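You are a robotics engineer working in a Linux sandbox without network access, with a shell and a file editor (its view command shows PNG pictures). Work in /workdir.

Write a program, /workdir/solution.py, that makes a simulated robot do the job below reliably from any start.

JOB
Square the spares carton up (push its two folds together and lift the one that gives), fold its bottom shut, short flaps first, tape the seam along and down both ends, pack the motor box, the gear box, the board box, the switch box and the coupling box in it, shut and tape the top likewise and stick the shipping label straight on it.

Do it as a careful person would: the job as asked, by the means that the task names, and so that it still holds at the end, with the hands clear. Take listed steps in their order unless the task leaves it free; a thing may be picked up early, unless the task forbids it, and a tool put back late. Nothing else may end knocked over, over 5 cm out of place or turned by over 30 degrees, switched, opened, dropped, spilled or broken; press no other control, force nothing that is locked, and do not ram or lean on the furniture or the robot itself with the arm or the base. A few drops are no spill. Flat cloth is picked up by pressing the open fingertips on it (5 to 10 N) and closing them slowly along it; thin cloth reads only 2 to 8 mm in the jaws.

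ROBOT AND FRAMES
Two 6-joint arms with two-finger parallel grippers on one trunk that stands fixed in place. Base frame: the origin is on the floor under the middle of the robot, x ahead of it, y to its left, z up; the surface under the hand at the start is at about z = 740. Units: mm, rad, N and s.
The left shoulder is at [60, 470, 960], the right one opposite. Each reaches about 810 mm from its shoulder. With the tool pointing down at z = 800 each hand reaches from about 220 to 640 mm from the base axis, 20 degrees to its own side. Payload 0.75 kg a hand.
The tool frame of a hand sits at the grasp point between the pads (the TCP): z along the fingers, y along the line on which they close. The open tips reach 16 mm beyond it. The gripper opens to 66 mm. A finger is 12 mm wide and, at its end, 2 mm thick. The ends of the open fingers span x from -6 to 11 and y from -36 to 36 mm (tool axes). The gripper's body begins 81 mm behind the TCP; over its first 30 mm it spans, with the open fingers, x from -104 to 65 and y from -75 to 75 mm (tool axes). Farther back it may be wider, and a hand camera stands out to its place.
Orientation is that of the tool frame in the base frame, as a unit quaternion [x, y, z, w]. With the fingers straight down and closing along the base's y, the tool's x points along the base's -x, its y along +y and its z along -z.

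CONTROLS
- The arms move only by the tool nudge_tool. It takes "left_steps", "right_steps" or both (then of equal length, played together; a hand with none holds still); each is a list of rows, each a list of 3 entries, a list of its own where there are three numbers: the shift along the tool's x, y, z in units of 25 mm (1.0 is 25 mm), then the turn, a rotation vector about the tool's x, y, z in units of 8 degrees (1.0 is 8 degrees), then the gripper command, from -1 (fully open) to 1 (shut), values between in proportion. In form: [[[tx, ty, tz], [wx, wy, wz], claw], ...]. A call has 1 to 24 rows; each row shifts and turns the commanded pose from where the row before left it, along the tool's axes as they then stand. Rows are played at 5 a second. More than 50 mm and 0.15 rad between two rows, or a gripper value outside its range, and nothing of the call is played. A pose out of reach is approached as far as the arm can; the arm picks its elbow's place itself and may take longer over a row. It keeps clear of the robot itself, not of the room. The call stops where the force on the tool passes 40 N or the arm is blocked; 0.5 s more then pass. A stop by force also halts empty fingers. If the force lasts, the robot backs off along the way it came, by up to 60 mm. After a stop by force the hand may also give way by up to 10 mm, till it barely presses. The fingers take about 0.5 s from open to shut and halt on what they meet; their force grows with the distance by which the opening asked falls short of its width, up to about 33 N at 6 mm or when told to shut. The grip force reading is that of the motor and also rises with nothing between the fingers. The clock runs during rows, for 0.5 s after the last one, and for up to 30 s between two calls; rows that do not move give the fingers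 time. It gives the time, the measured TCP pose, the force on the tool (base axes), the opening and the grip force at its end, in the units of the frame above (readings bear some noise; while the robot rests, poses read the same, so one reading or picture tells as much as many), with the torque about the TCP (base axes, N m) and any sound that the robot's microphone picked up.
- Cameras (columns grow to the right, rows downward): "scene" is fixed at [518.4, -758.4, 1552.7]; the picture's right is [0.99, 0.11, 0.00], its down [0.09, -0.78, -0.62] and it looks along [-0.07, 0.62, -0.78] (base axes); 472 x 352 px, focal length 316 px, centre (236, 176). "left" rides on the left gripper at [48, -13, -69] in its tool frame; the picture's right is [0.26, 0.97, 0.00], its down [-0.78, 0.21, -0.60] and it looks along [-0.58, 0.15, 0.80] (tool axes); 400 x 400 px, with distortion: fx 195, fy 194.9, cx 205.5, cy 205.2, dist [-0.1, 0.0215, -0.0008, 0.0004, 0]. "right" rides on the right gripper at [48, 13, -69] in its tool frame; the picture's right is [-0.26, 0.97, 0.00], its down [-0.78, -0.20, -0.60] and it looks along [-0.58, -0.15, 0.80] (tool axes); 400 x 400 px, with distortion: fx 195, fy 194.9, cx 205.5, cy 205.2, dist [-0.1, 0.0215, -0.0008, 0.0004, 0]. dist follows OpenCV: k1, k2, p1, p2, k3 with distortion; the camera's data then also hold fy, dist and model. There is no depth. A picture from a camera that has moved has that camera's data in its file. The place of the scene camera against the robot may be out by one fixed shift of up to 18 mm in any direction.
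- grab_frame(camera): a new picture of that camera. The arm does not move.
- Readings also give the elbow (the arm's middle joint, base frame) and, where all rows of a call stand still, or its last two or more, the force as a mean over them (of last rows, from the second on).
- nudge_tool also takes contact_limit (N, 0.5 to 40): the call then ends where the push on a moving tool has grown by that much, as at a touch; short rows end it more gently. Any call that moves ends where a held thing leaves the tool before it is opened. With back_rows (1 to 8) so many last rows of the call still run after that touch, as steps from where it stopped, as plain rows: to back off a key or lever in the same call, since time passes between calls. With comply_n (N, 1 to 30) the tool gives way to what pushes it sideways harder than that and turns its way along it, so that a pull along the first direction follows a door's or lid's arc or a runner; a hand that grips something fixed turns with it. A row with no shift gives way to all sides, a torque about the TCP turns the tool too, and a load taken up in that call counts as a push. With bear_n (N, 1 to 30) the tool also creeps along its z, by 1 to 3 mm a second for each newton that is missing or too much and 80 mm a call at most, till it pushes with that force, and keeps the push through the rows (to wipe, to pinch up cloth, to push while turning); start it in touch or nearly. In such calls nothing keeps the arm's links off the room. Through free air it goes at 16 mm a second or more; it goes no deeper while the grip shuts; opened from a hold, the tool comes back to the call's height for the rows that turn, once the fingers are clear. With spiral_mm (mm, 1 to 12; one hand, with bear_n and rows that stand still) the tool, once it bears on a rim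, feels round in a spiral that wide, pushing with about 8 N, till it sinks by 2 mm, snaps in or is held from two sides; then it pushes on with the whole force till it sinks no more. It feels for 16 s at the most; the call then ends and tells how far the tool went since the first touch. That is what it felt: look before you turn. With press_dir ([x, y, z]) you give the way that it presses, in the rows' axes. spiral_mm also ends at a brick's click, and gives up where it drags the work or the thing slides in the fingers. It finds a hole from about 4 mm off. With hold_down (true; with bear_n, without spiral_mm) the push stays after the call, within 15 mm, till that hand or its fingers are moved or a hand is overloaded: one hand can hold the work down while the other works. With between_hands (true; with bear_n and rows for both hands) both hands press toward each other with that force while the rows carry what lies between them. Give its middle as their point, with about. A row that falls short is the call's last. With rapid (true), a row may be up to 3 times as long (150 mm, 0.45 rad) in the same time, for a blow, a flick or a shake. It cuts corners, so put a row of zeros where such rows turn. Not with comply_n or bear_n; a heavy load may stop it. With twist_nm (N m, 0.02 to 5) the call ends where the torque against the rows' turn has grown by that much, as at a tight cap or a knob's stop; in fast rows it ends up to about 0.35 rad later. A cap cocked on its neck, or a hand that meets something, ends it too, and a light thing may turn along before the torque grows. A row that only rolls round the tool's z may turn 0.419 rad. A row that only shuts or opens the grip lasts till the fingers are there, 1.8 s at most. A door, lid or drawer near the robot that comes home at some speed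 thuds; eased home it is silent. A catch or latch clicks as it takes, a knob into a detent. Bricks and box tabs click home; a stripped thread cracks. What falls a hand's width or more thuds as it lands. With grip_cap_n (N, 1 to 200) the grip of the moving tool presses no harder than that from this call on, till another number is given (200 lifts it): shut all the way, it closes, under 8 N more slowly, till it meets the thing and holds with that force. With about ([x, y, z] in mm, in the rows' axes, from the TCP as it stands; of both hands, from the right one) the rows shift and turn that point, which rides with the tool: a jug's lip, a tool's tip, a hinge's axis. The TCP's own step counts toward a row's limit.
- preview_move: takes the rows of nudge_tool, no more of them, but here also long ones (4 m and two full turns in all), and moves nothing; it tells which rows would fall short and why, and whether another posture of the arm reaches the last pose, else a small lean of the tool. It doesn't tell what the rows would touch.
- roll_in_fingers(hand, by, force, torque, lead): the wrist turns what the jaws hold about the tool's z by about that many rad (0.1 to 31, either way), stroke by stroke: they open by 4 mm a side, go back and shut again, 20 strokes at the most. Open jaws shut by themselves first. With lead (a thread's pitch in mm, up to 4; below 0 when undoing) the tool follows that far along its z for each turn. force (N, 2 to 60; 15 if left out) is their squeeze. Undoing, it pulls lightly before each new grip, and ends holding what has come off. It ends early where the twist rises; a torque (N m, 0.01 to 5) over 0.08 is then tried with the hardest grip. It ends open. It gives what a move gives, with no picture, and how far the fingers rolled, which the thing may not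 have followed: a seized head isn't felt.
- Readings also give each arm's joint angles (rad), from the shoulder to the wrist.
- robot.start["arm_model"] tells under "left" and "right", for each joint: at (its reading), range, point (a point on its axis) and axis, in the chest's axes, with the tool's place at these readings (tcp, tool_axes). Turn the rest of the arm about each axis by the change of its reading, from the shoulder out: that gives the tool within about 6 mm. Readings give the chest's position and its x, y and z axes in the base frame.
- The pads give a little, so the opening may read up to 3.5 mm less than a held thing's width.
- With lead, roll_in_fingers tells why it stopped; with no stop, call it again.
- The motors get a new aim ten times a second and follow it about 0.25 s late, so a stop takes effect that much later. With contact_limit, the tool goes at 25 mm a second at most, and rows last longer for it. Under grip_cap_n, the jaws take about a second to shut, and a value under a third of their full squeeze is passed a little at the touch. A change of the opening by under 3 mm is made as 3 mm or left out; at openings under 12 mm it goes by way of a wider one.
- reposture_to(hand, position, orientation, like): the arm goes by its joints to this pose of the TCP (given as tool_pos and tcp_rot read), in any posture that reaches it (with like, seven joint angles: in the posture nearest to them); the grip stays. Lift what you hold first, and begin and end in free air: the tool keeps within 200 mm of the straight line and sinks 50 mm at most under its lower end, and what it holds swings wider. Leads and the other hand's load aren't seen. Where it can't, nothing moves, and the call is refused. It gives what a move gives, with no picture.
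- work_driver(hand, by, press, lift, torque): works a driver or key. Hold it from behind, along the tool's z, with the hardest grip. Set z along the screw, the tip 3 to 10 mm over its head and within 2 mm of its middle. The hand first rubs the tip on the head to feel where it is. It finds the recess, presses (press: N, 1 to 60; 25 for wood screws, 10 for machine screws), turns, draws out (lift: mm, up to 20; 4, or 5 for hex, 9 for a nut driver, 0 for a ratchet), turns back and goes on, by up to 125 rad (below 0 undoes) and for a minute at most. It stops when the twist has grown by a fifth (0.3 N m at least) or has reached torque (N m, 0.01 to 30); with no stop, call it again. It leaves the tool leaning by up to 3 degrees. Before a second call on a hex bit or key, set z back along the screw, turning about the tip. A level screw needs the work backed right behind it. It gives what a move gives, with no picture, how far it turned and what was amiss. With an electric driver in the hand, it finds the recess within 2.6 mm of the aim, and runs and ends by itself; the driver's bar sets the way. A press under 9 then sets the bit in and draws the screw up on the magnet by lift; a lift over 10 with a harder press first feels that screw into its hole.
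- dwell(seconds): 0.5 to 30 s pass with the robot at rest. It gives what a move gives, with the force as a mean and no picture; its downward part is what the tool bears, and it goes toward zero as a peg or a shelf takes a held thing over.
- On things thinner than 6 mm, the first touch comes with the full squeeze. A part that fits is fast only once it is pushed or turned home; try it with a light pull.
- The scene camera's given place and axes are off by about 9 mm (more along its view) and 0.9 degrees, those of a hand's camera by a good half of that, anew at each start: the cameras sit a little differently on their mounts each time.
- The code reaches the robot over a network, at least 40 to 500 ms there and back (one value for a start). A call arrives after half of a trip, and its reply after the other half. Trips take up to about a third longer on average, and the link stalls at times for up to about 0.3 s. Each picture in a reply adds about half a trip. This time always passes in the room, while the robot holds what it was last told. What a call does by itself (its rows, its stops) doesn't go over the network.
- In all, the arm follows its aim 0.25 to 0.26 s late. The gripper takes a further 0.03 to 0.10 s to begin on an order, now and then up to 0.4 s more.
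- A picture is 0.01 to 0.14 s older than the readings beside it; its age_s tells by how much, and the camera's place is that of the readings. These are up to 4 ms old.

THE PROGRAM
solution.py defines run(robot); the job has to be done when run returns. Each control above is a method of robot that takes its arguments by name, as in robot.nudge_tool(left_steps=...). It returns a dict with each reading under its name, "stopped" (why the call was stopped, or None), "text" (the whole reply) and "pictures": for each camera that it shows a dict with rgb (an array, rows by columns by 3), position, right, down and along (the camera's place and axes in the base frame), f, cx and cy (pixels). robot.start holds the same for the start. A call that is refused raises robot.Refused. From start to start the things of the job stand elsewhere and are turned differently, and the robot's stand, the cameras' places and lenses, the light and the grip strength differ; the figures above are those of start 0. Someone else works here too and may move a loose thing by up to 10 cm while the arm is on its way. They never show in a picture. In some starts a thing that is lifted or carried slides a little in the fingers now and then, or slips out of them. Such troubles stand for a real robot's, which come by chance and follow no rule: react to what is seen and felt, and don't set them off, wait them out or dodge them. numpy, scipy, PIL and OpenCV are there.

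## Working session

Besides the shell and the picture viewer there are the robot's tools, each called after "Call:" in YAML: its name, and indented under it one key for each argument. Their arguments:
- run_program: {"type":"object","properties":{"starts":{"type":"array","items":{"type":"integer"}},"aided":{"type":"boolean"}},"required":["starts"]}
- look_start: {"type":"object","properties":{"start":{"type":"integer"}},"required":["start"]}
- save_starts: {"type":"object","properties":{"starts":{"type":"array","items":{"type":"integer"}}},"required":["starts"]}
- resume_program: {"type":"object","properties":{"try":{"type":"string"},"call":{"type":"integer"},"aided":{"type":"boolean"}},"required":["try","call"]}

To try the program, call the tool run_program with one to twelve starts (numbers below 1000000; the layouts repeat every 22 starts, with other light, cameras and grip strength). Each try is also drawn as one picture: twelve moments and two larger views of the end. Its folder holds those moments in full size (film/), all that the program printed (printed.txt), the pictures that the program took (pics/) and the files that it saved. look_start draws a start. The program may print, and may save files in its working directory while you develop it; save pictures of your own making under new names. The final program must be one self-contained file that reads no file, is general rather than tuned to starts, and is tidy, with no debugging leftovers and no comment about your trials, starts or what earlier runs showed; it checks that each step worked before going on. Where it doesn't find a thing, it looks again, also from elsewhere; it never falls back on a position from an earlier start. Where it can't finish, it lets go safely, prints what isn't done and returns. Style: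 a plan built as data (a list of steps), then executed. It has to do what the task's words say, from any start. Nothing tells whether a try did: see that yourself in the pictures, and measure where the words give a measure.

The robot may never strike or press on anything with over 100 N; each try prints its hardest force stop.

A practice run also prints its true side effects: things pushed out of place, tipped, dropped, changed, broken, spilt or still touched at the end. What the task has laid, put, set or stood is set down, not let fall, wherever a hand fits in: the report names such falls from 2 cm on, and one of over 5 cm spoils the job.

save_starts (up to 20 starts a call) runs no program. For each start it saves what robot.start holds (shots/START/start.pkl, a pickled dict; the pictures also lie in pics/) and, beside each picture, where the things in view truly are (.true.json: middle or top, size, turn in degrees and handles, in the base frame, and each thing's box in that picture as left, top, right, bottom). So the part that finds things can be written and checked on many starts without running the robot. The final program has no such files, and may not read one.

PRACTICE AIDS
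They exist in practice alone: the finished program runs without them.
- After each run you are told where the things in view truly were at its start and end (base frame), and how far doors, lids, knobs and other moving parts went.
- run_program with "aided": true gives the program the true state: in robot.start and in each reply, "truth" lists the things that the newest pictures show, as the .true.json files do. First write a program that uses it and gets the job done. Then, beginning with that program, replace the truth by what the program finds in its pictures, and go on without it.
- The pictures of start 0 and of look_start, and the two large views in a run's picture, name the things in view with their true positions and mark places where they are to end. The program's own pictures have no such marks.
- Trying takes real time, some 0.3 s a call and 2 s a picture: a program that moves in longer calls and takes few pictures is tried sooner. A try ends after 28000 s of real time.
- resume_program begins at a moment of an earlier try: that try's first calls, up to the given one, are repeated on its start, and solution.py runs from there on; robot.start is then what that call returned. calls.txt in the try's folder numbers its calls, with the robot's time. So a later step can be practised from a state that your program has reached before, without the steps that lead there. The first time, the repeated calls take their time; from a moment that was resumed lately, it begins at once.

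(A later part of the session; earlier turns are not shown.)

```bash
cd /workdir && cat src/c_*.py src/d_*.py src/e_*.py
```

```text
# ------------------------------------------------------------------ vision

class View:
    """A picture freed of lens distortion, with its camera's pose and its colour measures."""

    def __init__(self, reply, camera, shrink=1):
        picture, self.camera = reply['pictures'][camera], camera
        self.joints = {hand: joints(reply, hand) for hand in HANDS}
        self.gaps = {hand: reply[f'{hand}_finger_gap'] for hand in HANDS}
        rgb = picture['rgb'].astype(np.float32)
        self.focal, self.middle = picture['f'], vec(picture['cx'], picture['cy']) - 0.5
        self.hidden = np.zeros(rgb.shape[:2], np.uint8)
        if picture.get('dist') is not None:
            lens = np.array([[self.focal, 0, self.middle[0]], [0, picture['fy'], self.middle[1]],
                             [0, 0, 1]])
            half = 240 // shrink
            self.focal, self.middle = self.focal / shrink, vec(half, half)
            ideal = np.array([[self.focal, 0, half], [0, self.focal, half], [0, 0, 1.0]])
            maps = cv2.initUndistortRectifyMap(lens, vec(*picture['dist']), None, ideal,
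                                               (2 * half, 2 * half), cv2.CV_32FC1)
            rgb = cv2.remap(cv2.blur(rgb, (2 * shrink - 1,) * 2), *maps, cv2.INTER_LINEAR)
            self.hidden = cv2.remap(self.hidden, *maps, cv2.INTER_LINEAR, borderValue=255)
        axes = np.column_stack([picture['right'], picture['down'], picture['along']])
        self.pose = vec(*picture['position']), Rotation.from_matrix(axes).as_matrix()
        self.rgb, self.border, self.colours = rgb, self.hidden.copy(), {}
        red, green, blue = np.moveaxis(cv2.GaussianBlur(rgb, (0, 0), 0.6) + 6, 2, 0)
        self.red, self.blue, self.light = np.log(red / green), np.log(blue / green), green

    def project(self, points):
        local = (points - self.pose[0]) @ self.pose[1]
        pixels = self.middle + self.focal * local[..., :2] / np.maximum(local[..., 2:], 1)
        return np.clip(pixels, -5000, 5000)

    def sample(self, image, pixels, outside=0.0):
        return map_coordinates(image, [pixels[..., 1], pixels[..., 0]], float, 1, cval=outside)

    def stencil(self, pieces):
        """The window that convex pieces, given by their corners, show in, and their mask in it."""
        pixels = self.project(np.vstack(pieces))
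        size = self.hidden.shape[::-1]
        low = np.clip(pixels.min(0), 0, np.subtract(size, 1)).astype(int)
        high = np.clip(pixels.max(0) + 2, low + 1, size).astype(int)
        mask = np.zeros((high - low)[::-1], np.uint8)
        pixels, first = np.rint((pixels - low) * 16).astype(np.int32), 0
        for piece in pieces:
            cv2.fillConvexPoly(mask, cv2.convexHull(pixels[first:first + len(piece)]), 1, shift=4)
            first += len(piece)
        return np.s_[low[1]:high[1], low[0]:high[0]], mask

    def draw(self, pieces):
        picture = np.zeros_like(self.hidden)
        window, mask = self.stencil(pieces)
        picture[window] = mask
        return picture

    def hide_balls(self, balls, margin):
        depths = (balls[:, :3] - self.pose[0]) @ self.pose[1][:, 2]
        for pixel, depth, radius in zip(self.project(balls[:, :3]), depths, balls[:, 3] + margin):
            if depth > radius:
                size = radius * np.hypot(self.focal, norm(pixel - self.middle)) / depth
                cv2.circle(self.hidden, (int(pixel[0]), int(pixel[1])), int(size + 1), 255, -1)

    def hide_pieces(self, pieces, margin):
        self.hidden |= 255 * cv2.dilate(self.draw(pieces), np.ones((2 * margin + 1,) * 2))

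    def colour(self, name):
        """How much each pixel has the named colour, from 0 to 1."""
        if name not in self.colours:
            self.colours[name] = self.measure(name)
        return self.colours[name]

    def measure(self, name):
        red, blue = self.red, self.blue
        if name == 'brown':
            return ramp(red - blue, 0.14, 0.3) * ramp(red, -0.02, 0.08) * ramp(blue, -0.04, -0.14)
        if name == 'card':
            return self.colour('brown') * ramp(red - blue, 1.0, 0.85)
        if name == 'tape':
            return ramp(red - blue, 0.75, 0.9) * ramp(red, 0.2, 0.3) * ramp(blue, -0.3, -0.4)
        if name == 'yellow':
            return ramp(blue, -0.15, -0.3) * ramp(red, -0.12, -0.04) * ramp(red + blue / 3, 0.07, 0)
        if name == 'red':
            return ramp(red, 0.16, 0.32) * ramp(red + 2 * blue, -0.05, 0.1)
        teal = (red < -0.18) & (np.abs(blue - 0.02) < 0.14) & (self.hidden == 0)
        tint, level = (np.median(blue[teal]), np.median(self.light[teal])) if teal.any() else (0, 150)
        if name == 'table':
            return ramp(red, -0.08, -0.17) * ramp(np.abs(blue - tint), 0.15, 0.08)
        if name == 'blue':
            return ramp(blue - tint, 0.08, 0.17) * ramp(blue - red, 0.2, 0.35)
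        if name == 'green':
            return ramp(blue - tint, -0.07, -0.15) * ramp(red, -0.1, -0.2)
        if name == 'dark':
            return ramp(self.light / level, 0.75, 0.55) * ramp(np.hypot(red, blue), 0.35, 0.25)
        plain = ramp(np.hypot(red, blue), 0.22, 0.12)
        if name == 'pale':
            return plain * ramp(self.light / level, 0.4, 0.55)
        return plain * ramp(self.light / level, 0.85, 1.1)


@dataclass
class Sight:
    """A view with the evidence, pixel by pixel, for a thing and for its surroundings."""
    view: View
    inside: np.ndarray
    outside: np.ndarray

    @classmethod
    def of(cls, view, colour):
        inside = view.colour(colour)
        return cls(view, inside, 1 - inside)

    def __post_init__(self):
        self.evidence = ((self.inside - self.outside) * (self.view.hidden == 0)).astype(np.float32)

    def cover(self, pieces):
        """Pixels of the thing that the pieces cover, less those of its surroundings."""
        window, mask = self.view.stencil(pieces)
        return float((self.evidence[window] * mask).sum())

    def outline(self, pieces):
        """Points on the silhouette, as weights of the pieces' corners, and their normals."""
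        view, first, weights, normals = self.view, 0, [], []
        pixels = view.project(np.vstack(pieces))
        for piece in pieces:
            flat = pixels[first:first + len(piece)].astype(np.float32)
            hull = cv2.convexHull(flat, returnPoints=False)[:, 0] + first
            first += len(piece)
            for i, j in zip(hull, np.roll(hull, -1)):
                edge = pixels[j] - pixels[i]
                count = int(min(norm(edge) / 3 + 0.5, 150))
                if count:
                    rows = np.zeros((count, len(pixels)))
                    rows[:, j] = (np.arange(count) + 0.5) / count
                    rows[:, i] = 1 - rows[:, j]
                    weights.append(rows)
                    normals.append(np.tile(unit([edge[1], -edge[0]]), (count, 1)))
        if not weights:
            return np.zeros((0, len(pixels))), np.zeros((0, 2))
        weights, normals = np.vstack(weights), np.vstack(normals)
        points = weights @ pixels
        free = view.sample(view.draw(pieces), points + 2 * normals, 1) < 0.1
        for step in (-3, 3):
            free &= view.sample(view.hidden, points + step * normals, 1) == 0
        return weights[free], normals[free]

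    def trace(self, pieces, reach):
        """Outline points with the picture's edge within reach pixels, and the count of all."""
        view = self.view
        weights, normals = self.outline(pieces)
        points = weights @ view.project(np.vstack(pieces))
        steps = np.arange(-reach - 3, reach + 3.1, 0.5)
        lines = points[:, None] + steps[:, None] * normals[:, None]
        seen = view.sample(view.hidden, lines, 1) == 0
        inside, outside = (uniform_filter1d(view.sample(image, lines) * seen, 5)
                           for image in (self.inside, self.outside))
        merit = np.minimum(inside[:, 2:-10], outside[:, 10:-2])
        merit = np.minimum(merit, 0.8) + 0.2 * (inside[:, 4:-8] + outside[:, 8:-4])
        best = (merit - 0.3 * np.abs(steps[6:-6]) / reach).argmax(1)
        found = merit[np.arange(len(best)), best] > 0.7
        points = (points + steps[6 + best][:, None] * normals)[found]
        weights, normals, total = weights[found], normals[found], len(found)
        lines = points[:, None] + np.arange(-3, 3.1, 0.5)[:, None] * normals[:, None]
        colours = np.stack([view.sample(view.rgb[..., c], lines) for c in range(3)], -1)
        colours -= 0.85 * colours.mean(-1, keepdims=True)
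        inner, outer = colours[:, :2].mean(1), colours[:, -2:].mean(1)
        contrast = (inner - outer) / (((inner - outer) ** 2).sum(1, keepdims=True) + 1)
        share = np.einsum('nsc,nc->ns', colours[:, 2:-2] - outer[:, None], contrast)
        offsets = np.clip(share, 0, 1).sum(1) * 0.5 - 2.25
        return weights, normals, (points * normals).sum(1) + offsets, total


@dataclass
class Match:
    """Fitted values, with their information matrix and the outline points that agree."""
    values: np.ndarray
    information: np.ndarray
    agreeing: int
    total: int

    def good(self, share, count):
        return self.agreeing >= max(count, share * self.total)


def search(shape, guess, spread, sights, rounds=12, crowd=48):
    """Values near guess at which shape(values) covers most of the thing and least else."""
    random = np.random.default_rng(0)
    mean, scatter = np.zeros(len(guess)), np.eye(len(guess))
    for _ in range(rounds):
        tries = random.multivariate_normal(mean, scatter, crowd)
        shapes = [shape(guess + z * spread) for z in tries]
        merit = [sum(sight.cover(pieces) for sight in sights) - 2 * z @ z
                 for pieces, z in zip(shapes, tries)]
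        best = tries[np.argsort(merit)[-crowd // 6:]]
        scatter = 0.3 * scatter + 0.7 * (best - mean).T @ (best - mean) / len(best)
        mean = best.mean(0)
    return guess + mean * spread


def fit(shape, guess, spread, sights, reaches=(8, 4, 3, 2)):
    """Move the silhouette of shape(values) onto the edges in the pictures."""
    guess, spread = vec(*guess), vec(*spread)
    z = np.zeros(len(guess))
    for reach in reaches:
        traces = [sight.trace(shape(guess + z * spread), reach) for sight in sights]

        def errors(at):
            points = np.vstack(shape(guess + at * spread))
            return np.concatenate([(weights @ sight.view.project(points) * normals).sum(1) - aims
                                   for sight, (weights, normals, aims, _) in zip(sights, traces)])

        for scale in (reach, reach / 2, reach / 4, reach / 5):
            error = errors(z)
            slope = np.column_stack([(errors(z + dz) - error) * 1e3
                                     for dz in np.eye(len(z)) / 1e3])
            trusted = slope.T / (1 + (error / scale) ** 2)
            z = z - np.linalg.solve(trusted @ slope + np.eye(len(z)), trusted @ error + z)
    return Match(guess + z * spread, trusted @ slope / np.outer(spread, spread),
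                 int((np.abs(errors(z)) < 1.2).sum()), sum(trace[3] for trace in traces))


def locate(shape, guess, spread, sights):
    rough = search(shape, vec(*guess), vec(*spread), sights)
    return fit(shape, rough, spread, sights)


# ------------------------------------------------------------- calibration

JOINT_DOUBT = np.radians([1.2, 0.6, 0.6, 3.5, 2.0, 2.0])
MOUNT_DOUBT = vec(4, 4, 10, 0.008, 0.008, 0.008)
SCENE_DOUBT = vec(12, 12, 25, 0.014, 0.014, 0.014)
FLAT_OPENING = 2.0


def fingers(gap):
    """Each finger's tapered end as eight corners in the tool frame."""
    s = FINGER_SHAPE
    ends = ((TIP, s[0:2], s[2:4]), (-48, s[4:6], s[6:8]))
    return [np.array([(x, side * (gap / 2 + y), z) for z, xs, ys in ends for x in xs for y in ys])
            for side in (-1, 1)]


def nudged(pose, change):
    """A pose shifted and turned in its own axes by six numbers."""
    return compose(pose, (change[:3], spin(change[3:])))


def flat_carton(values):
    return corners(Carton.lying(*values, FLAT_OPENING).blocks())


def find_camera(sight, pieces, spread, reaches):
    """The camera's pose from the outline of a thing whose place is taken as known."""
    start = sight.view.pose

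    def shape(change):
        shift, axes = compose(start, invert(nudged(start, change)))
        return [shift + piece @ axes.T for piece in pieces]

    match = fit(shape, np.zeros(6), spread, [sight], reaches)
    return nudged(start, match.values), match


def pose_gauge(pose, match, slop):
    """Function that gives a pose's weighted distance from a measured one."""
    scatter = np.linalg.inv(match.information + np.diag(vec(1, 1, 1, 1e5, 1e5, 1e5) / 1e6))
    weights = np.linalg.cholesky(np.linalg.inv(scatter + np.diag(slop ** 2))).T
    back = invert(pose)

    def gauge(other):
        shift, axes = compose(back, other)
        return weights @ np.r_[shift, cv2.Rodrigues(axes)[0][:, 0]]
    return gauge


class Calibration:
    """The errors of the joint readings and of the cameras' places."""

    def __init__(self, start):
        told = {name: View(start, name).pose for name in start['pictures']}
        self.told = {hand: compose(invert(forward(hand, joints(start, hand))), told[hand])
                     for hand in HANDS}
        self.told['scene'] = told['scene']
        self.adopt(np.zeros(30))

    def adopt(self, z):
        self.z = z
        self.offset = {hand: z[6 * i:6 * i + 6] * JOINT_DOUBT for i, hand in enumerate(HANDS)}
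        self.mount = {hand: nudged(self.told[hand], z[12 + 6 * i:18 + 6 * i] * MOUNT_DOUBT)
                      for i, hand in enumerate(HANDS)}
        self.scene = nudged(self.told['scene'], z[24:30] * SCENE_DOUBT)

    def camera(self, view):
        """The true pose of the camera that took a view."""
        if view.camera == 'scene':
            return self.scene
        hand = view.camera
        return compose(forward(hand, view.joints[hand] + self.offset[hand]), self.mount[hand])

    def place(self, view):
        """Give a view its camera's pose, and hide the arms in it."""
        view.pose, view.hidden, view.colours = self.camera(view), view.border.copy(), {}
        doubt = 1 if self.z.any() else 3
        for hand in HANDS:
            q, gap = view.joints[hand] + self.offset[hand], view.gaps[hand]
            if hand == view.camera:
                position, axes = forward(hand, q)
                pieces = [np.vstack([finger, finger[4:] - UP * 14]) for finger in fingers(gap)]
                view.hide_pieces([position + piece @ axes.T for piece in pieces], 5 * doubt)
            else:
                view.hide_balls(arm_balls(hand, q, hand_balls(hand, gap)), 5 * doubt)
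        return view

    def finger_gauge(self, hand, views):
        """The hand camera's mount, from the fingers: they alone are colourless in every view."""
        chroma = np.max([np.linalg.norm(np.diff(view.rgb), axis=2) for view in views], axis=0)
        merged = copy.copy(views[0])
        merged.rgb = np.dstack([np.minimum(chroma, 90), 0 * chroma, 0 * chroma])
        merged.pose, merged.hidden = self.told[hand], merged.border
        beyond = ramp(chroma, 14, 28)
        pose, match = find_camera(Sight(merged, 1 - beyond, beyond), fingers(merged.gaps[hand]),
                                  MOUNT_DOUBT, (28, 14, 7, 4, 2))
        if not match.good(0.3, 60):
            raise Failed(f'the {hand} camera does not see its fingers')
        return pose_gauge(pose, match, vec(0.3, 0.3, 0.3, 0.004, 0.004, 0.004))

    def solve(self, views, flat):
        """Fit all errors to views of the flat carton; gives the carton's x, y and yaw."""
        mounts = {hand: self.finger_gauge(hand, [view for view in views if view.camera == hand])
                  for hand in HANDS}
        for reaches in ((36, 18, 9, 4, 3), (10, 5, 3, 2), (4, 2)):
            gauges = []
            for view in views:
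                view.pose = self.camera(view)
                pose, match = find_camera(Sight.of(view, 'card'), flat_carton(flat),
                                          vec(25, 25, 25, 0.08, 0.08, 0.08), reaches)
                slop = vec(1, 1, 1, 0.002, 0.002, 0.002) * (0.1 if view.camera == 'scene' else 1)
                if match.good(0.4, 40):
                    gauges.append((view, pose_gauge(pose, match, slop)))
            assumed = vec(*flat[:2], 0), yawed(flat[2])

            def errors(z):
                self.adopt(z[:30])
                x, y, yaw = flat + z[30:]
                back = compose(assumed, invert((vec(x, y, 0), yawed(yaw))))
                seen = [gauge(compose(back, self.camera(view))) for view, gauge in gauges]
                seen += [mounts[hand](self.mount[hand]) for hand in HANDS]
                return np.concatenate([e / (1 + e @ e / 30) ** 0.25 for e in seen]
                                      + [z[:30], z[30:] / 30])

            z = least_squares(errors, np.r_[self.z, 0, 0, 0], method='lm', xtol=1e-3, ftol=1e-4).x
            self.adopt(z[:30])
            flat = flat + z[30:]
        used = [view.camera for view, _ in gauges]
        if min(used.count(hand) for hand in HANDS) < 3 or 'scene' not in used:
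            raise Failed('too few clear views of the flat carton')
        return flat


# ------------------------------------------------------------------ survey

CELL = 5.0
GRID = np.stack(np.meshgrid(np.arange(150, 900, CELL), np.arange(-1200, 700, CELL),
                            indexing='ij'), axis=-1)


def top_view(views, colour, height):
    """Map of how much a colour is seen at each GRID cell, at a height over the table."""
    total, weight = np.zeros(GRID.shape[:2]), np.full(GRID.shape[:2], 0.02)
    for view in views:
        rays = vec(*GRID[0, 0], TABLE + height) - view.pose[0]
        lens = np.array([[view.focal, 0, view.middle[0]], [0, view.focal, view.middle[1]],
                         [0, 0, 1]])
        warp = lens @ view.pose[1].T @ np.column_stack([(0, CELL, 0), (CELL, 0, 0), rays])
        shown, seen = (cv2.warpPerspective(image.astype(np.float32), warp, GRID.shape[1::-1],
                                           flags=cv2.INTER_LINEAR | cv2.WARP_INVERSE_MAP)
                       for image in (view.hidden == 0, view.colour(colour)))
        x, y = GRID[:, :1, 0] - view.pose[0][0], GRID[:1, :, 1] - view.pose[0][1]
        distance = np.sqrt(x * x + y * y + rays[2] ** 2)
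        ahead = view.pose[1][0, 2] * x + view.pose[1][1, 2] * y + view.pose[1][2, 2] * rays[2] > 0
        trust = np.maximum(-rays[2] / distance - 0.25, 0) * 500 / distance * (shown > 0.99) * ahead
        total += trust * seen
        weight += trust
    return total / weight


def smooth(chart, width):
    return cv2.GaussianBlur(chart, (0, 0), width / CELL / 3)


def peak(chart):
    index = np.unravel_index(chart.argmax(), chart.shape)
    return GRID[index], chart[index]


def cells_near(blocks, distance):
    """Mask of the cells within a distance of the blocks' footprints."""
    mask = np.ones(GRID.shape[:2], np.uint8)
    for points in corners(blocks):
        cells = np.rint((points[:, :2] - GRID[0, 0]) / CELL).astype(np.int32)
        cv2.fillConvexPoly(mask, cv2.convexHull(cells[:, ::-1].copy()), 0)
    return cv2.distanceTransform(mask, cv2.DIST_L2, 5) * CELL <= distance


def cell_value(chart, points):
    index = (np.asarray(points)[..., :2] - GRID[0, 0]) / CELL
    return map_coordinates(chart, np.moveaxis(np.atleast_2d(index), -1, 0), float, 1)


def largest_patch(mask):
    _, labels, stats, _ = cv2.connectedComponentsWithStats(mask.astype(np.uint8))
    return labels == 1 + stats[1:, cv2.CC_STAT_AREA].argmax() if mask.any() else mask


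def table_depth(bare):
    """How far each cell lies inside the table's edge (below 0: outside it)."""
    patch = cv2.morphologyEx((bare > 0.55).astype(np.uint8), cv2.MORPH_OPEN, np.ones((8, 8)))
    if patch.sum() * CELL ** 2 < 1e5:
        raise Failed('the table is not in view')
    top = np.zeros(patch.shape, np.uint8)
    cv2.fillConvexPoly(top, cv2.convexHull(cv2.findNonZero(patch)), 1)
    return (cv2.distanceTransform(top, cv2.DIST_L2, 5)
            - cv2.distanceTransform(1 - top, cv2.DIST_L2, 5)) * CELL


def best_views(views, point, count):
    """The views that show a point unhidden, from nearest and from most steeply above."""
    def merit(view):
        ray = view.pose[0] - point
        around = view.project(point + 35 * np.array([heading(a) for a in range(0, 360, 45)]))
        shown = (view.sample(view.hidden, around, 1) == 0).mean()
        return shown ** 3 * view.focal * ray[2] / (ray @ ray)
    return [view for view in sorted(views, key=merit, reverse=True)[:count] if merit(view) > 0.03]


def find_flat_carton(views):
    patch = largest_patch((top_view(views, 'card', 10) > 0.5) & (GRID[..., 0] < 720))
    if patch.sum() * CELL ** 2 < 2e4:
        raise Failed('no flat carton in view')
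    guess = np.r_[GRID[patch].mean(0) + (0, WIDTH / 2), 90]
    match = locate(flat_carton, guess, (45, 45, 18), [Sight.of(view, 'card') for view in views])
    if not match.good(0.4, 40):
        raise Failed('the flat carton does not show clearly')
    return match.values


def find_gun(views, allowed):
    """The lying tape gun's x, y and yaw, or None."""
    red = top_view(views, 'red', 50) * allowed
    ring = smooth(top_view(views, 'tape', 50), 130)
    hub, strength = peak(smooth(red, 60) * ring)
    views = best_views(views, vec(*hub, TABLE + 50), 2)
    if strength < 0.03 or not views:
        return None
    yaw = max(range(0, 360, 5), key=lambda a: cell_value(
        red, [hub - heading(a + 10)[:2] * r for r in range(80, 190, 10)]).sum())
    guess = np.r_[hub - (yawed(yaw) @ ROLL)[:2], yaw]
    match = locate(lambda v: gun_red_parts(gun_lying(*v)), guess, (10, 10, 6),
                   [Sight.of(view, 'red') for view in views])
    return match.values if match.good(0.5, 30) else None


def find_label(views, allowed):
    """The label's x, y and yaw on its feeder, or None."""
    dark = top_view(views, 'dark', 65) * allowed
    centre, strength = peak(smooth(top_view(views, 'white', FEEDER_SIZE[2]) * allowed, 70)
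                            * smooth(dark, 150))
    views = best_views(views, vec(*centre, TABLE + FEEDER_SIZE[2]), 2)
    if strength < 0.03 or not views:
        return None
    match = locate(lambda v: [corners(label_block(*v))], np.r_[centre, 0], (10, 10, 20),
                   [Sight.of(view, 'white') for view in views])
    return match.values if match.good(0.5, 25) else None


def find_leaflet(views, bare, depth):
    """A block round the leaflet that stands at the back of the table, in a list."""
    white = (smooth(top_view(views, 'white', 0), 90) > 0.3) & (bare < 0.15)
    white &= (GRID[..., 0] > 550) & (depth > 100).any(0)
    patch = largest_patch(cv2.morphologyEx(white.astype(np.uint8), cv2.MORPH_OPEN, np.ones((9, 9))))
    if patch.sum() * CELL ** 2 < 1.5e4:
        return []
    centre, size, angle = cv2.minAreaRect(GRID[patch].astype(np.float32))
    return [box_block(size + (270,), *centre, angle)]


def box_sight(view, colour):
    other = np.max([view.colour(name) for name in ('table', 'card', 'blue', 'yellow', 'green', 'red')
                    if name != colour], axis=0)
    inside = np.maximum(view.colour(colour), view.colour('pale') * (1 - other))
    inside = cv2.morphologyEx(inside, cv2.MORPH_CLOSE, np.ones((5, 5)))
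    return Sight(view, inside, 1 - inside)


def find_box(name, views, allowed, any_way_up=False):
    """A box's block, or None."""
    colour, size = BOXES[name]
    chart = top_view(views, colour, size[2] * 0.8)
    chart = smooth(chart * allowed, 40) - 0.7 * smooth(chart, 150)
    chart *= ramp(smooth(top_view(views, 'table', size[2] / 2), 25), 0.7, 0.1)
    chart *= ramp(smooth(top_view(views, 'table', 0), 200), 0, 0.35)
    sizes = [size] + any_way_up * [(size[0], size[2], size[1]), (size[1], size[2], size[0])]
    for _ in range(5):
        centre, strength = peak(chart)
        near = best_views(views, vec(*centre, TABLE + size[2]), 2)
        if strength < 0.12 or not near:
            return None
        sights, found = [box_sight(view, colour) for view in near], []
        for s in sizes:
            match = locate(lambda v: [corners(box_block(s, *v))], np.r_[centre, 0], (9, 9, 60),
                           sights)
            if match.good(0.55, 18):
                found.append((match.agreeing / match.total, box_block(s, *match.values)))
        if found:
            return max(found, key=lambda f: f[0])[1]
        chart[np.linalg.norm(GRID - centre, axis=2) < 45] = 0
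    return None
```

```bash
cd /workdir && cat src/f_*.py src/g_*.py src/h_*.py
```

```text
# ------------------------------------------------------------------ motion

ROWS, ROW_SHIFT, ROW_TURN = 24, 49.5, 0.149
STIFFNESS = vec(76, 160, 220, 45, 42, 12)
GRAVITY = vec(0, 0, -9.81)
STRAIGHT_WRIST = 0.25
TRAVEL_ROOM = 22.0
TABLE_TOP = block(vec(700, -200, TABLE - 50), np.eye(3), (1000, 2200, 100))
NOTHING = np.zeros((0, 4))
UPRIGHT, EITHER_WRIST = (False,), (False, True)


def joint_path(hand, route):
    """Postures along a route of postures, at most one row apart."""
    path = [route[0]]
    for a, b in zip(route, route[1:]):
        position, axes = forward(hand, np.linspace(a, b, 13))
        shift = np.linalg.norm(np.diff(position, axis=0), axis=1).max()
        twist = np.linalg.norm(np.diff(axes, axis=0), axis=(1, 2)).max() / np.sqrt(2)
        count = int(np.ceil(max(12 * shift / 46, 12 * twist / 0.14, np.abs(b - a).max() / 0.2)))
        path += list(np.linspace(a, b, count + 1)[1:])


class Arm:
    """One arm's aim, what it holds, and the commands that get it there despite sag and friction."""

    def __init__(self, hand, aim):
        self.hand, self.aim, self.gap = hand, aim, OPEN
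        self.sense, self.bias = np.zeros(6), np.zeros(6)
        self.command, self.command_known = forward(hand, aim), False
        self.force = np.zeros(3)
        self.hold(NOTHING)

    def hold(self, balls, mass=0.0, middle=np.zeros(3), contact=vec(0, 0, TIP)):
        """Say what the hand holds, and with which point it pushes; all in the tool frame."""
        self.held, self.mass, self.middle, self.contact = balls, mass, middle, contact

    @property
    def pose(self):
        return forward(self.hand, self.aim)

    @property
    def waypoint(self):
        return self.pose + (self.gap, self.force)

    @property
    def flipped(self):
        return self.aim[4] < 0

    def balls(self, postures, gap):
        return arm_balls(self.hand, postures, np.vstack([self.held, hand_balls(self.hand, gap)]))

    def order(self, q, offset):
        """Take q as the aim; gives the joint angles to command for it."""
        self.sense = np.clip(self.sense + (q - self.aim) / 0.004, -1, 1)
        self.aim = q
        position, axes, elbow, wrist, _ = links(self.hand, q)
        own = joint_torques(self.hand, q, [
            (0.3 * SHOULDER[self.hand] + 0.7 * elbow, 0.8 * GRAVITY, 2),
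            ((elbow + wrist) / 2, 0.75 * GRAVITY, 3), (wrist + axes[:, 2] * 75, 0.85 * GRAVITY, 6)])
        load = joint_torques(self.hand, q, [(position + axes @ self.middle, self.mass * GRAVITY, 6),
                                            (position + axes @ self.contact, -self.force, 6)])
        sag = own * vec(0, 0.0028, 0.0027, 0.017, 0.004, 0) + load / STIFFNESS
        friction = vec(0.0047, 0.0032 + 0.0012 * abs(own[1]), 0.008, 0.002, 0.0016, 0.005)
        command = q - offset - sag - self.bias + friction * self.sense
        command[2] = max(command[2], CRANK + 0.2)
        return command

    def row(self, q, gap, force, offset):
        """The row of nudge_tool that leads toward a posture, an opening and a push."""
        self.force = force
        shift, axes = compose(invert(self.command), forward(self.hand, self.order(q, offset)))
        shift, twist = (np.round(step * limit / max(limit, norm(step)), 6)
                        for step, limit in ((shift, ROW_SHIFT), (spin_of(axes), ROW_TURN)))
        self.command, self.gap = compose(self.command, (shift, spin(twist))), gap
        return [(shift / 25).tolist(), (twist / np.radians(8)).tolist(), float(1 - 2 * gap / OPEN)]


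class Rig:
    """The robot in true coordinates.

    A waypoint is (position, axes, opening of the fingers), and may have a force to push with.
    """

    def __init__(self, robot):
        self.robot, self.reading = robot, robot.start
        self.calibration = Calibration(robot.start)
        self.arms = {hand: Arm(hand, joints(robot.start, hand)) for hand in HANDS}
        self.things = {'table': [TABLE_TOP], 'platform': [PLATFORM]}
        self.random = np.random.default_rng(1)
        self.heard = ''

    def posture(self, hand):
        return joints(self.reading, hand) + self.calibration.offset[hand]

    def pose(self, hand):
        return forward(hand, self.posture(hand))

    def gap(self, hand):
        return self.reading[f'{hand}_finger_gap']

    def lag(self, hand):
        """How far the point with which the tool pushes is from where it should be."""
        arm, (position, axes) = self.arms[hand], self.pose(hand)
        return position - arm.pose[0] + (axes - arm.pose[1]) @ arm.contact

    def look(self, camera, shrink=1):
        self.reading = {**self.reading, **self.robot.grab_frame(camera=camera)}
        view = self.calibration.place(View(self.reading, camera, shrink))
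        for hand, arm in self.arms.items():
            view.hide_balls(arm.balls(self.posture(hand), SHUT)[:len(arm.held)], 8)
        return view

    def call(self, control, hands, **arguments):
        """Use a control that moves; after a stop, the arms carry on from where they are."""
        try:
            self.reading = getattr(self.robot, control)(**arguments)
            self.heard += self.reading.get('heard') or ''
            trouble = self.reading['stopped']
            if not trouble and 'out of reach' in self.reading['text']:
                trouble = 'a pose was out of reach'
        except self.robot.Refused as refusal:
            trouble = f'refused: {refusal}'
        if trouble:
            for hand in hands:
                arm = self.arms[hand]
                arm.aim, arm.force = self.posture(hand), np.zeros(3)
                arm.sense, arm.bias = np.zeros(6), np.zeros(6)
                arm.command, arm.command_known = forward(hand, joints(self.reading, hand)), False
            raise (Slipped if 'left the tool' in trouble else Failed)(trouble)

    def play(self, stages, **options):
        """Run each hand through its list of (posture, opening, force), one row for each."""
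        for first in range(0, min(map(len, stages.values())), ROWS):
            rows = {f'{hand}_steps': [self.arms[hand].row(*state, self.calibration.offset[hand])
                                      for state in stage[first:first + ROWS]]
                    for hand, stage in stages.items()}
            self.call('nudge_tool', stages, **rows, **options)

    def reposture(self, hand, q):
        arm = self.arms[hand]
        command = arm.order(q, self.calibration.offset[hand])
        arm.command, arm.command_known = forward(hand, command), True
        self.call('reposture_to', [hand], hand=hand, position=arm.command[0].tolist(),
                  orientation=Rotation.from_matrix(arm.command[1]).as_quat().tolist(),
                  like=np.insert(command * MIRROR[hand], 2, 0).tolist())

    def together(self, paths, stride=36.0, swing=0.12, **options):
        """Straight moves through each hand's waypoints, at most stride mm and swing rad a row."""
        if not all(map(len, paths.values())):
            return
        paths = {hand: [self.arms[hand].waypoint] + list(points) for hand, points in paths.items()}
        counts = np.max([[max(step_count(a, b, stride, swing),
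                              int(2.4 * norm(force_of(b) - force_of(a)) / stride))
                          for a, b in zip(points, points[1:])] for points in paths.values()], axis=0)
        stages = {hand: [] for hand in paths}
        for hand, points in paths.items():
            flipped = self.arms[hand].flipped
            if follow(hand, points, flipped, self.calibration.offset[hand])[1] < -6:
                raise Failed(f'the {hand} arm cannot follow its way')
            for a, b, count in zip(points, points[1:], counts):
                gaps = np.linspace(a[2] if min(a[2], b[2]) >= 12 else b[2], b[2], count + 1)
                forces = np.linspace(force_of(a), force_of(b), count + 1)
                postures = [inverse(hand, pose, flipped)[0] for pose in blend(a, b, count)]
                stages[hand] += zip(postures, gaps[1:], forces[1:])
        self.play(stages, **options)

    def move(self, hand, points, stride=36.0, swing=0.12, **options):
        self.together({hand: points}, stride, swing, **options)

    def shift(self, hand, shift, stride=36.0):
        self.move(hand, [shifted(self.arms[hand].waypoint[:3], shift)], stride)

    def grip(self, hand, gap, **options):
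        arm = self.arms[hand]
        self.play({hand: [(arm.aim, gap, arm.force)] * 2}, **options)

    def settle(self, hand):
        """In free air, take out what is left of the arm's error."""
        arm = self.arms[hand]
        aim, arm.aim = arm.aim, self.posture(hand)
        arm.bias = arm.bias + arm.aim - aim
        self.play({hand: [(aim, arm.gap, arm.force)] * 2})

    def room(self, hand, postures, gap, touched=(), without=()):
        """The arm's clearance in each posture; fingers and load may be touching some things."""
        arm, other = self.arms[hand], self.arms[OTHER[hand]]
        balls = arm.balls(postures, gap)
        room = np.full(balls.shape[:-1], 200.0)
        if 'arm' not in without:
            room = room_to_balls(balls, other.balls(other.aim, other.gap))
        tool = np.s_[..., :-len(FOREARM_BALLS) - len(UPPER_ARM_BALLS)]
        room[tool] = np.minimum(room, room_to_balls(balls, np.array([[*SHOULDER[hand], 110]])))[tool]
        for first, names in ((0, set(self.things) - set(touched)),
                             (len(arm.held) + FINGER_BALLS, set(self.things) & set(touched))):
            blocks = [part for name in names - set(without) for part in self.things[name]]
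            if blocks:
                room[..., first:] = np.minimum(room[..., first:],
                                               room_to_blocks(balls[..., first:, :], blocks))
        return room.min(-1)

    def path_through(self, hand, points, flips):
        """Postures through the waypoints with the handier of the wrist's two ways, and the slack."""
        aim, offset = self.arms[hand].aim, self.calibration.offset[hand]
        return max((follow(hand, points, flipped, offset) for flipped in flips),
                   key=lambda way: min(way[1], 20) - np.abs(way[0][0] - aim).sum() / 2)

    def ease(self, hand, points, touched=(), without=('arm',), flips=EITHER_WRIST):
        """The margin, in mm, by which an arm can follow waypoints clear of everything."""
        path, slack = self.path_through(hand, points, flips)
        if slack < 0:
            return slack
        gap = max(point[2] for point in points)
        return min(slack, self.room(hand, path, gap, touched, without).min())

    def route(self, hand, goal, gap):
        """Postures of a free way: the straight one, ever higher ones, then ones that swerve."""
        ends = np.array([self.arms[hand].aim, goal])
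        room_at_ends = self.room(hand, ends, gap)
        lift, inset = vec(0, -1, 0, 0, 0, 0), vec(1, 1, 3, 1, 1, 1) / 10
        lifts = sorted(itertools.product((0, 0.12, 0.25, 0.45), repeat=2), key=sum)
        least, best_vias, best_path = np.inf, None, None
        for attempt in range(400):
            if attempt < len(lifts):
                vias = np.linspace(*(ends + np.outer(lifts[attempt], lift)), 3)
            else:
                swerve = self.random.normal(size=(3, 6)) * vec(3, 2, 3, 5, 4, 5) * [[1], [3], [1]]
                vias = np.clip(best_vias + swerve * self.random.uniform(0.05, 0.5) / 10,
                               LOWEST + inset, HIGHEST - inset)
            path = joint_path(hand, [ends[0], *vias, goal])
            away = np.abs(path[:, None] - ends).max(2)
            need = np.minimum(TRAVEL_ROOM, (room_at_ends - 2 + 40 * away).min(1))
            lack = (need - self.room(hand, path, gap)).max() + 100 * (path < LOWEST).any()
            if lack <= 0:
                return path
            if lack + len(path) / 10 < least:
                least, best_vias, best_path = lack + len(path) / 10, vias, path
        if least - len(best_path) / 10 > TRAVEL_ROOM / 2:
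            raise Failed(f'no free way for the {hand} arm')
        return best_path

    def travel(self, hand, goal, gap):
        """Go to a posture by a free way; rows cannot straighten the wrist, so repostures do that."""
        arm = self.arms[hand]
        path, stage = self.route(hand, goal, gap), []
        arm.bias, arm.force = np.zeros(6), np.zeros(3)
        if not arm.command_known:
            self.reposture(hand, arm.aim)
        bent = np.abs(path[:, 4]) > STRAIGHT_WRIST
        bent[[0, -1]] = True
        for i in np.flatnonzero(bent)[1:]:
            if bent[i - 1] and path[i - 1, 4] * path[i, 4] > 0:
                stage.append((path[i], gap, arm.force))
            else:
                self.play({hand: stage})
                self.reposture(hand, path[i])
                stage = []
        self.play({hand: stage + [(goal, gap, arm.force)]})

    def enter(self, hand, points, flips=EITHER_WRIST):
        """Go to the first of the waypoints, in a posture from which the others can be followed."""
        path, slack = self.path_through(hand, points, flips)
        if slack < -5:
            raise Failed(f'out of the {hand} arm\'s reach')
        self.travel(hand, path[0], points[0][2])


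# --------------------------------------------------------------- the bench

UNSEEN = [block(vec(600, -200, TABLE + 40), np.eye(3), (800, 2200, 80)),
          block(vec(880, -400, TABLE + 140), np.eye(3), (400, 900, 280))]


def looking(hand, eye, target, roll=0.0):
    """Waypoint with the hand's camera at eye and the target seen clear of the fingers."""
    axes = axes_zx(target - eye, SHOULDER[hand] - eye - UP * 300) @ turn(2, roll)
    axes = axes @ turn(1, 0.44) @ turn(0, -CAMERA[hand][1] / 83)
    return eye - axes @ CAMERA[hand], axes, OPEN


def shade(balls, eye, points):
    """The share of the points that the balls hide from an eye."""
    rays, offsets = points - eye, balls[:, :3] - eye
    along = offsets @ (rays / np.linalg.norm(rays, axis=1, keepdims=True)).T
    return ((offsets ** 2).sum(1)[:, None] - along ** 2 < (balls[:, 3:] + 12) ** 2).any(0).mean()


def nearer_hand(point):
    return min(HANDS, key=lambda hand: norm(point[:2] - SHOULDER[hand][:2]))


class Bench(Rig):
    """The robot together with what it has seen of the things on the table."""

    def __init__(self, robot):
        super().__init__(robot)
        self.things['unseen'] = UNSEEN
        self.carton = self.gun = self.gun_home = self.gun_grip = self.label = self.site = None
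        self.depth = self.clear = None
        self.stacks, self.gun_aside = [0.0, 0.0], 0.0

    def put_carton(self, carton):
        self.carton, self.things['carton'] = carton, list(carton.blocks())

    def put_gun(self, place):
        self.gun, self.things['gun'] = place, gun_blocks(gun_lying(*place))

    def put_label(self, place):
        self.label, self.things['feeder'] = place, [feeder_block(*place), label_block(*place)]

    def loose(self, without=()):
        """The blocks of what stands on the table."""
        return [part for name, blocks in self.things.items() for part in blocks
                if name not in ('table', 'platform', 'unseen', *without)]

    def rest(self, hand):
        """Move an arm aside, to where it hides little of the carton from the scene camera."""
        arm, side = self.arms[hand], np.sign(SHOULDER[hand][1])
        points = (corners(self.things['carton']).reshape(-1, 3) if self.carton
                  else np.insert(GRID[30:90:10, 120:240:10].reshape(-1, 2), 2, TABLE, axis=1))
        postures = [vec(side * waist, -0.45, 1.9, 0, 1.2, 0) for waist in (-0.1, 0.25, 0.6, 0.95)]
        eye = self.calibration.scene[0]
        goal = min(postures, key=lambda q: shade(arm.balls(q, OPEN), eye, points) + side * q[0] / 30)
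        if np.abs(goal - arm.aim).max() > 0.15:
            self.travel(hand, goal, OPEN)

    def make_way(self, hand, points):
        """Send the other arm aside if it is near where this one is to go."""
        path = self.path_through(hand, points, EITHER_WRIST)[0]
        if self.room(hand, path, OPEN, without=self.things).min() < 70:
            self.rest(OTHER[hand])

    def peek(self, target, height=300.0, hand=None, toward=None):
        """A hand camera's view of a point from above."""
        hand = hand or nearer_hand(target)
        toward = unit((SHOULDER[hand] - target) * (1, 1, 0)) if toward is None else toward
        for back, higher in itertools.product(range(80, 600, 60), (0, 60)):
            point = looking(hand, target + UP * (height + higher) + toward * back, target)
            if self.ease(hand, [point], flips=UPRIGHT) > 15:
                self.make_way(hand, [point])
                self.enter(hand, [point], UPRIGHT)
                return self.look(hand)
        raise Failed('no place to look from')

    def sight_of(self, view, name, colour):
        """The evidence for a thing in a view, with all other known things hidden."""
        others = self.loose([name])
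        if others:
            view.hide_pieces(list(corners(others)), 2)
        return Sight.of(view, colour)

    def see_carton(self, make, guess, spread, free_hands=HANDS, views=()):
        """Find the carton as make(values); where the view is poor, look again and from elsewhere."""
        guess, spread = vec(*guess), vec(*spread)
        centre, views = make(guess).centre, list(views)
        for attempt in range(3):
            if attempt == 1:
                for hand in free_hands:
                    self.rest(hand)
                views += [self.look(hand, 2) for hand in HANDS if hand not in free_hands
                          and not len(self.arms[hand].held)
                          and norm(self.pose(hand)[0] - centre) < 330]
            if attempt == 2:
                views += [self.peek(centre, 260, hand) for hand in free_hands[-1:]]
            sights = [self.sight_of(view, 'carton', 'brown')
                      for view in views + [self.look('scene')]]
            wider = spread * np.where(np.arange(len(spread)) < 3, 1 + attempt, 1)
            match = locate(lambda v: corners(make(v).blocks()), guess, wider, sights)
            doubt = np.diag(np.linalg.inv(match.information + np.diag(wider ** -2))) ** 0.5
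            last_word = attempt >= 1 + bool(free_hands)
            if match.good(0.7 - 0.05 * attempt, 45) and doubt[:3].max() < 1.2 + 3 * last_word:
                self.put_carton(make(match.values))
                return match.values
        raise Failed('the carton does not show where or as it should be')

    def see_box(self, name, views, reach):
        """Look for a box in the views, within reach of where it was; True if it is found."""
        allowed = (self.depth > 0) & ~cells_near(self.loose([name]), 3)
        if self.gun is not None:
            allowed &= ~cells_near(gun_blocks(gun_lying(*self.gun)), 30)
        if name in self.things:
            allowed &= cells_near(self.things[name], reach)
        found = find_box(name, views, allowed, any_way_up=reach > 200)
        if found is not None:
            self.things[name] = [found]
        return found is not None


# ------------------------------------------------------ steps: preparation

def varied_postures(bench, hand, target, count):
    """Postures that all show the target to the hand's camera, yet differ in every joint."""
    toward, choices = bearing(SHOULDER[hand] - target), []
    for attempt in range(3000):
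        if len(choices) > 80:
            break
        yaw, dip, distance, roll = bench.random.uniform((-75, 35, 290, -2.2),
                                                        (75, 80, 480 + attempt / 10, 2.2))
        point = looking(hand, target + heading(toward + yaw, -dip) * distance, target, roll)
        path, slack = bench.path_through(hand, [point], [bench.random.random() < 0.4])
        if slack > 30 and bench.room(hand, path, OPEN).min() > 35:
            choices.append(path[0])
    if not choices:
        raise Failed(f'the {hand} camera cannot get near the carton')
    chosen = [bench.arms[hand].aim]
    for _ in range(count):
        def merit(q):
            differences = np.abs(np.array(chosen) - q) * vec(2, 1, 1, 1, 1.5, 0.8)
            novelty = np.linalg.norm(differences[1:], axis=1).min(initial=1.8)
            return novelty - 0.5 * np.abs(q - chosen[-1]).max()
        chosen.append(max(choices, key=merit))
    return chosen[1:]


def calibrate(bench):
    """Learn the errors of the joints and cameras from several views of the flat carton."""
    for hand in HANDS:
        bench.rest(hand)
    try:
        flat = find_flat_carton([bench.look('scene')])
    except Failed:
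        flat = find_flat_carton([bench.peek(vec(450, -330, TABLE), 350), bench.look('scene')])
        bench.rest('right')
    bench.put_carton(Carton.lying(*flat, FLAT_OPENING))
    views = []
    for hand in HANDS:
        for q in varied_postures(bench, hand, bench.carton.centre, 5):
            bench.travel(hand, q, OPEN)
            views.append(bench.look(hand))
        bench.rest(hand)
    views.append(bench.look('scene'))
    if norm((find_flat_carton(views[-1:]) - flat) * (1, 1, 3)) > 8:
        raise Failed('the carton was moved meanwhile')
    calibration = copy.copy(bench.calibration)
    flat = calibration.solve(views, flat)
    for hand, arm in bench.arms.items():
        arm.aim = arm.aim + calibration.offset[hand] - bench.calibration.offset[hand]
    bench.calibration = calibration
    bench.put_carton(Carton.lying(*flat, FLAT_OPENING))


def survey(bench):
    """Find the table's edges, the tape gun, the label and the boxes."""
    y, views = bench.carton.centre[1], [bench.look('scene')]
    targets = {'right': [(450, y - 560), (520, y - 250)], 'left': [(560, y + 250), (480, 170)]}
    for spread in (0, 90):
        for hand, places in targets.items():
            for place in places:
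                target = vec(*(place + bench.random.uniform(-spread, spread, 2)), TABLE)
                views.append(bench.peek(target, hand=hand))
            bench.rest(hand)
        missing = take_stock(bench, views)
        if not missing:
            del bench.things['unseen']
            return
    raise Failed('not found: ' + ', '.join(missing))


def take_stock(bench, views):
    """Enter what the views show into the bench; gives the names of what they do not show."""
    for name in ('gun', 'feeder', *BOXES):
        bench.things.pop(name, None)
    bare = top_view(views, 'table', 0)
    bench.depth = table_depth(bare)
    bench.things['leaflet'] = find_leaflet(views, bare, bench.depth)
    gun = find_gun(views, bench.depth > 0)
    if gun is not None:
        bench.put_gun(gun)
        bench.gun_home = gun
    label = find_label(views, (bench.depth > 10) & ~cells_near(bench.loose(), 0))
    if label is not None:
        bench.put_label(label)
    for name in BOXES:
        bench.see_box(name, views, 0)
    bench.clear = (bench.depth > 0) & ((smooth(bare, 30) > 0.5) | cells_near(bench.loose(), 45))
    return [name for name in ('gun', 'feeder', *BOXES) if name not in bench.things]
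```

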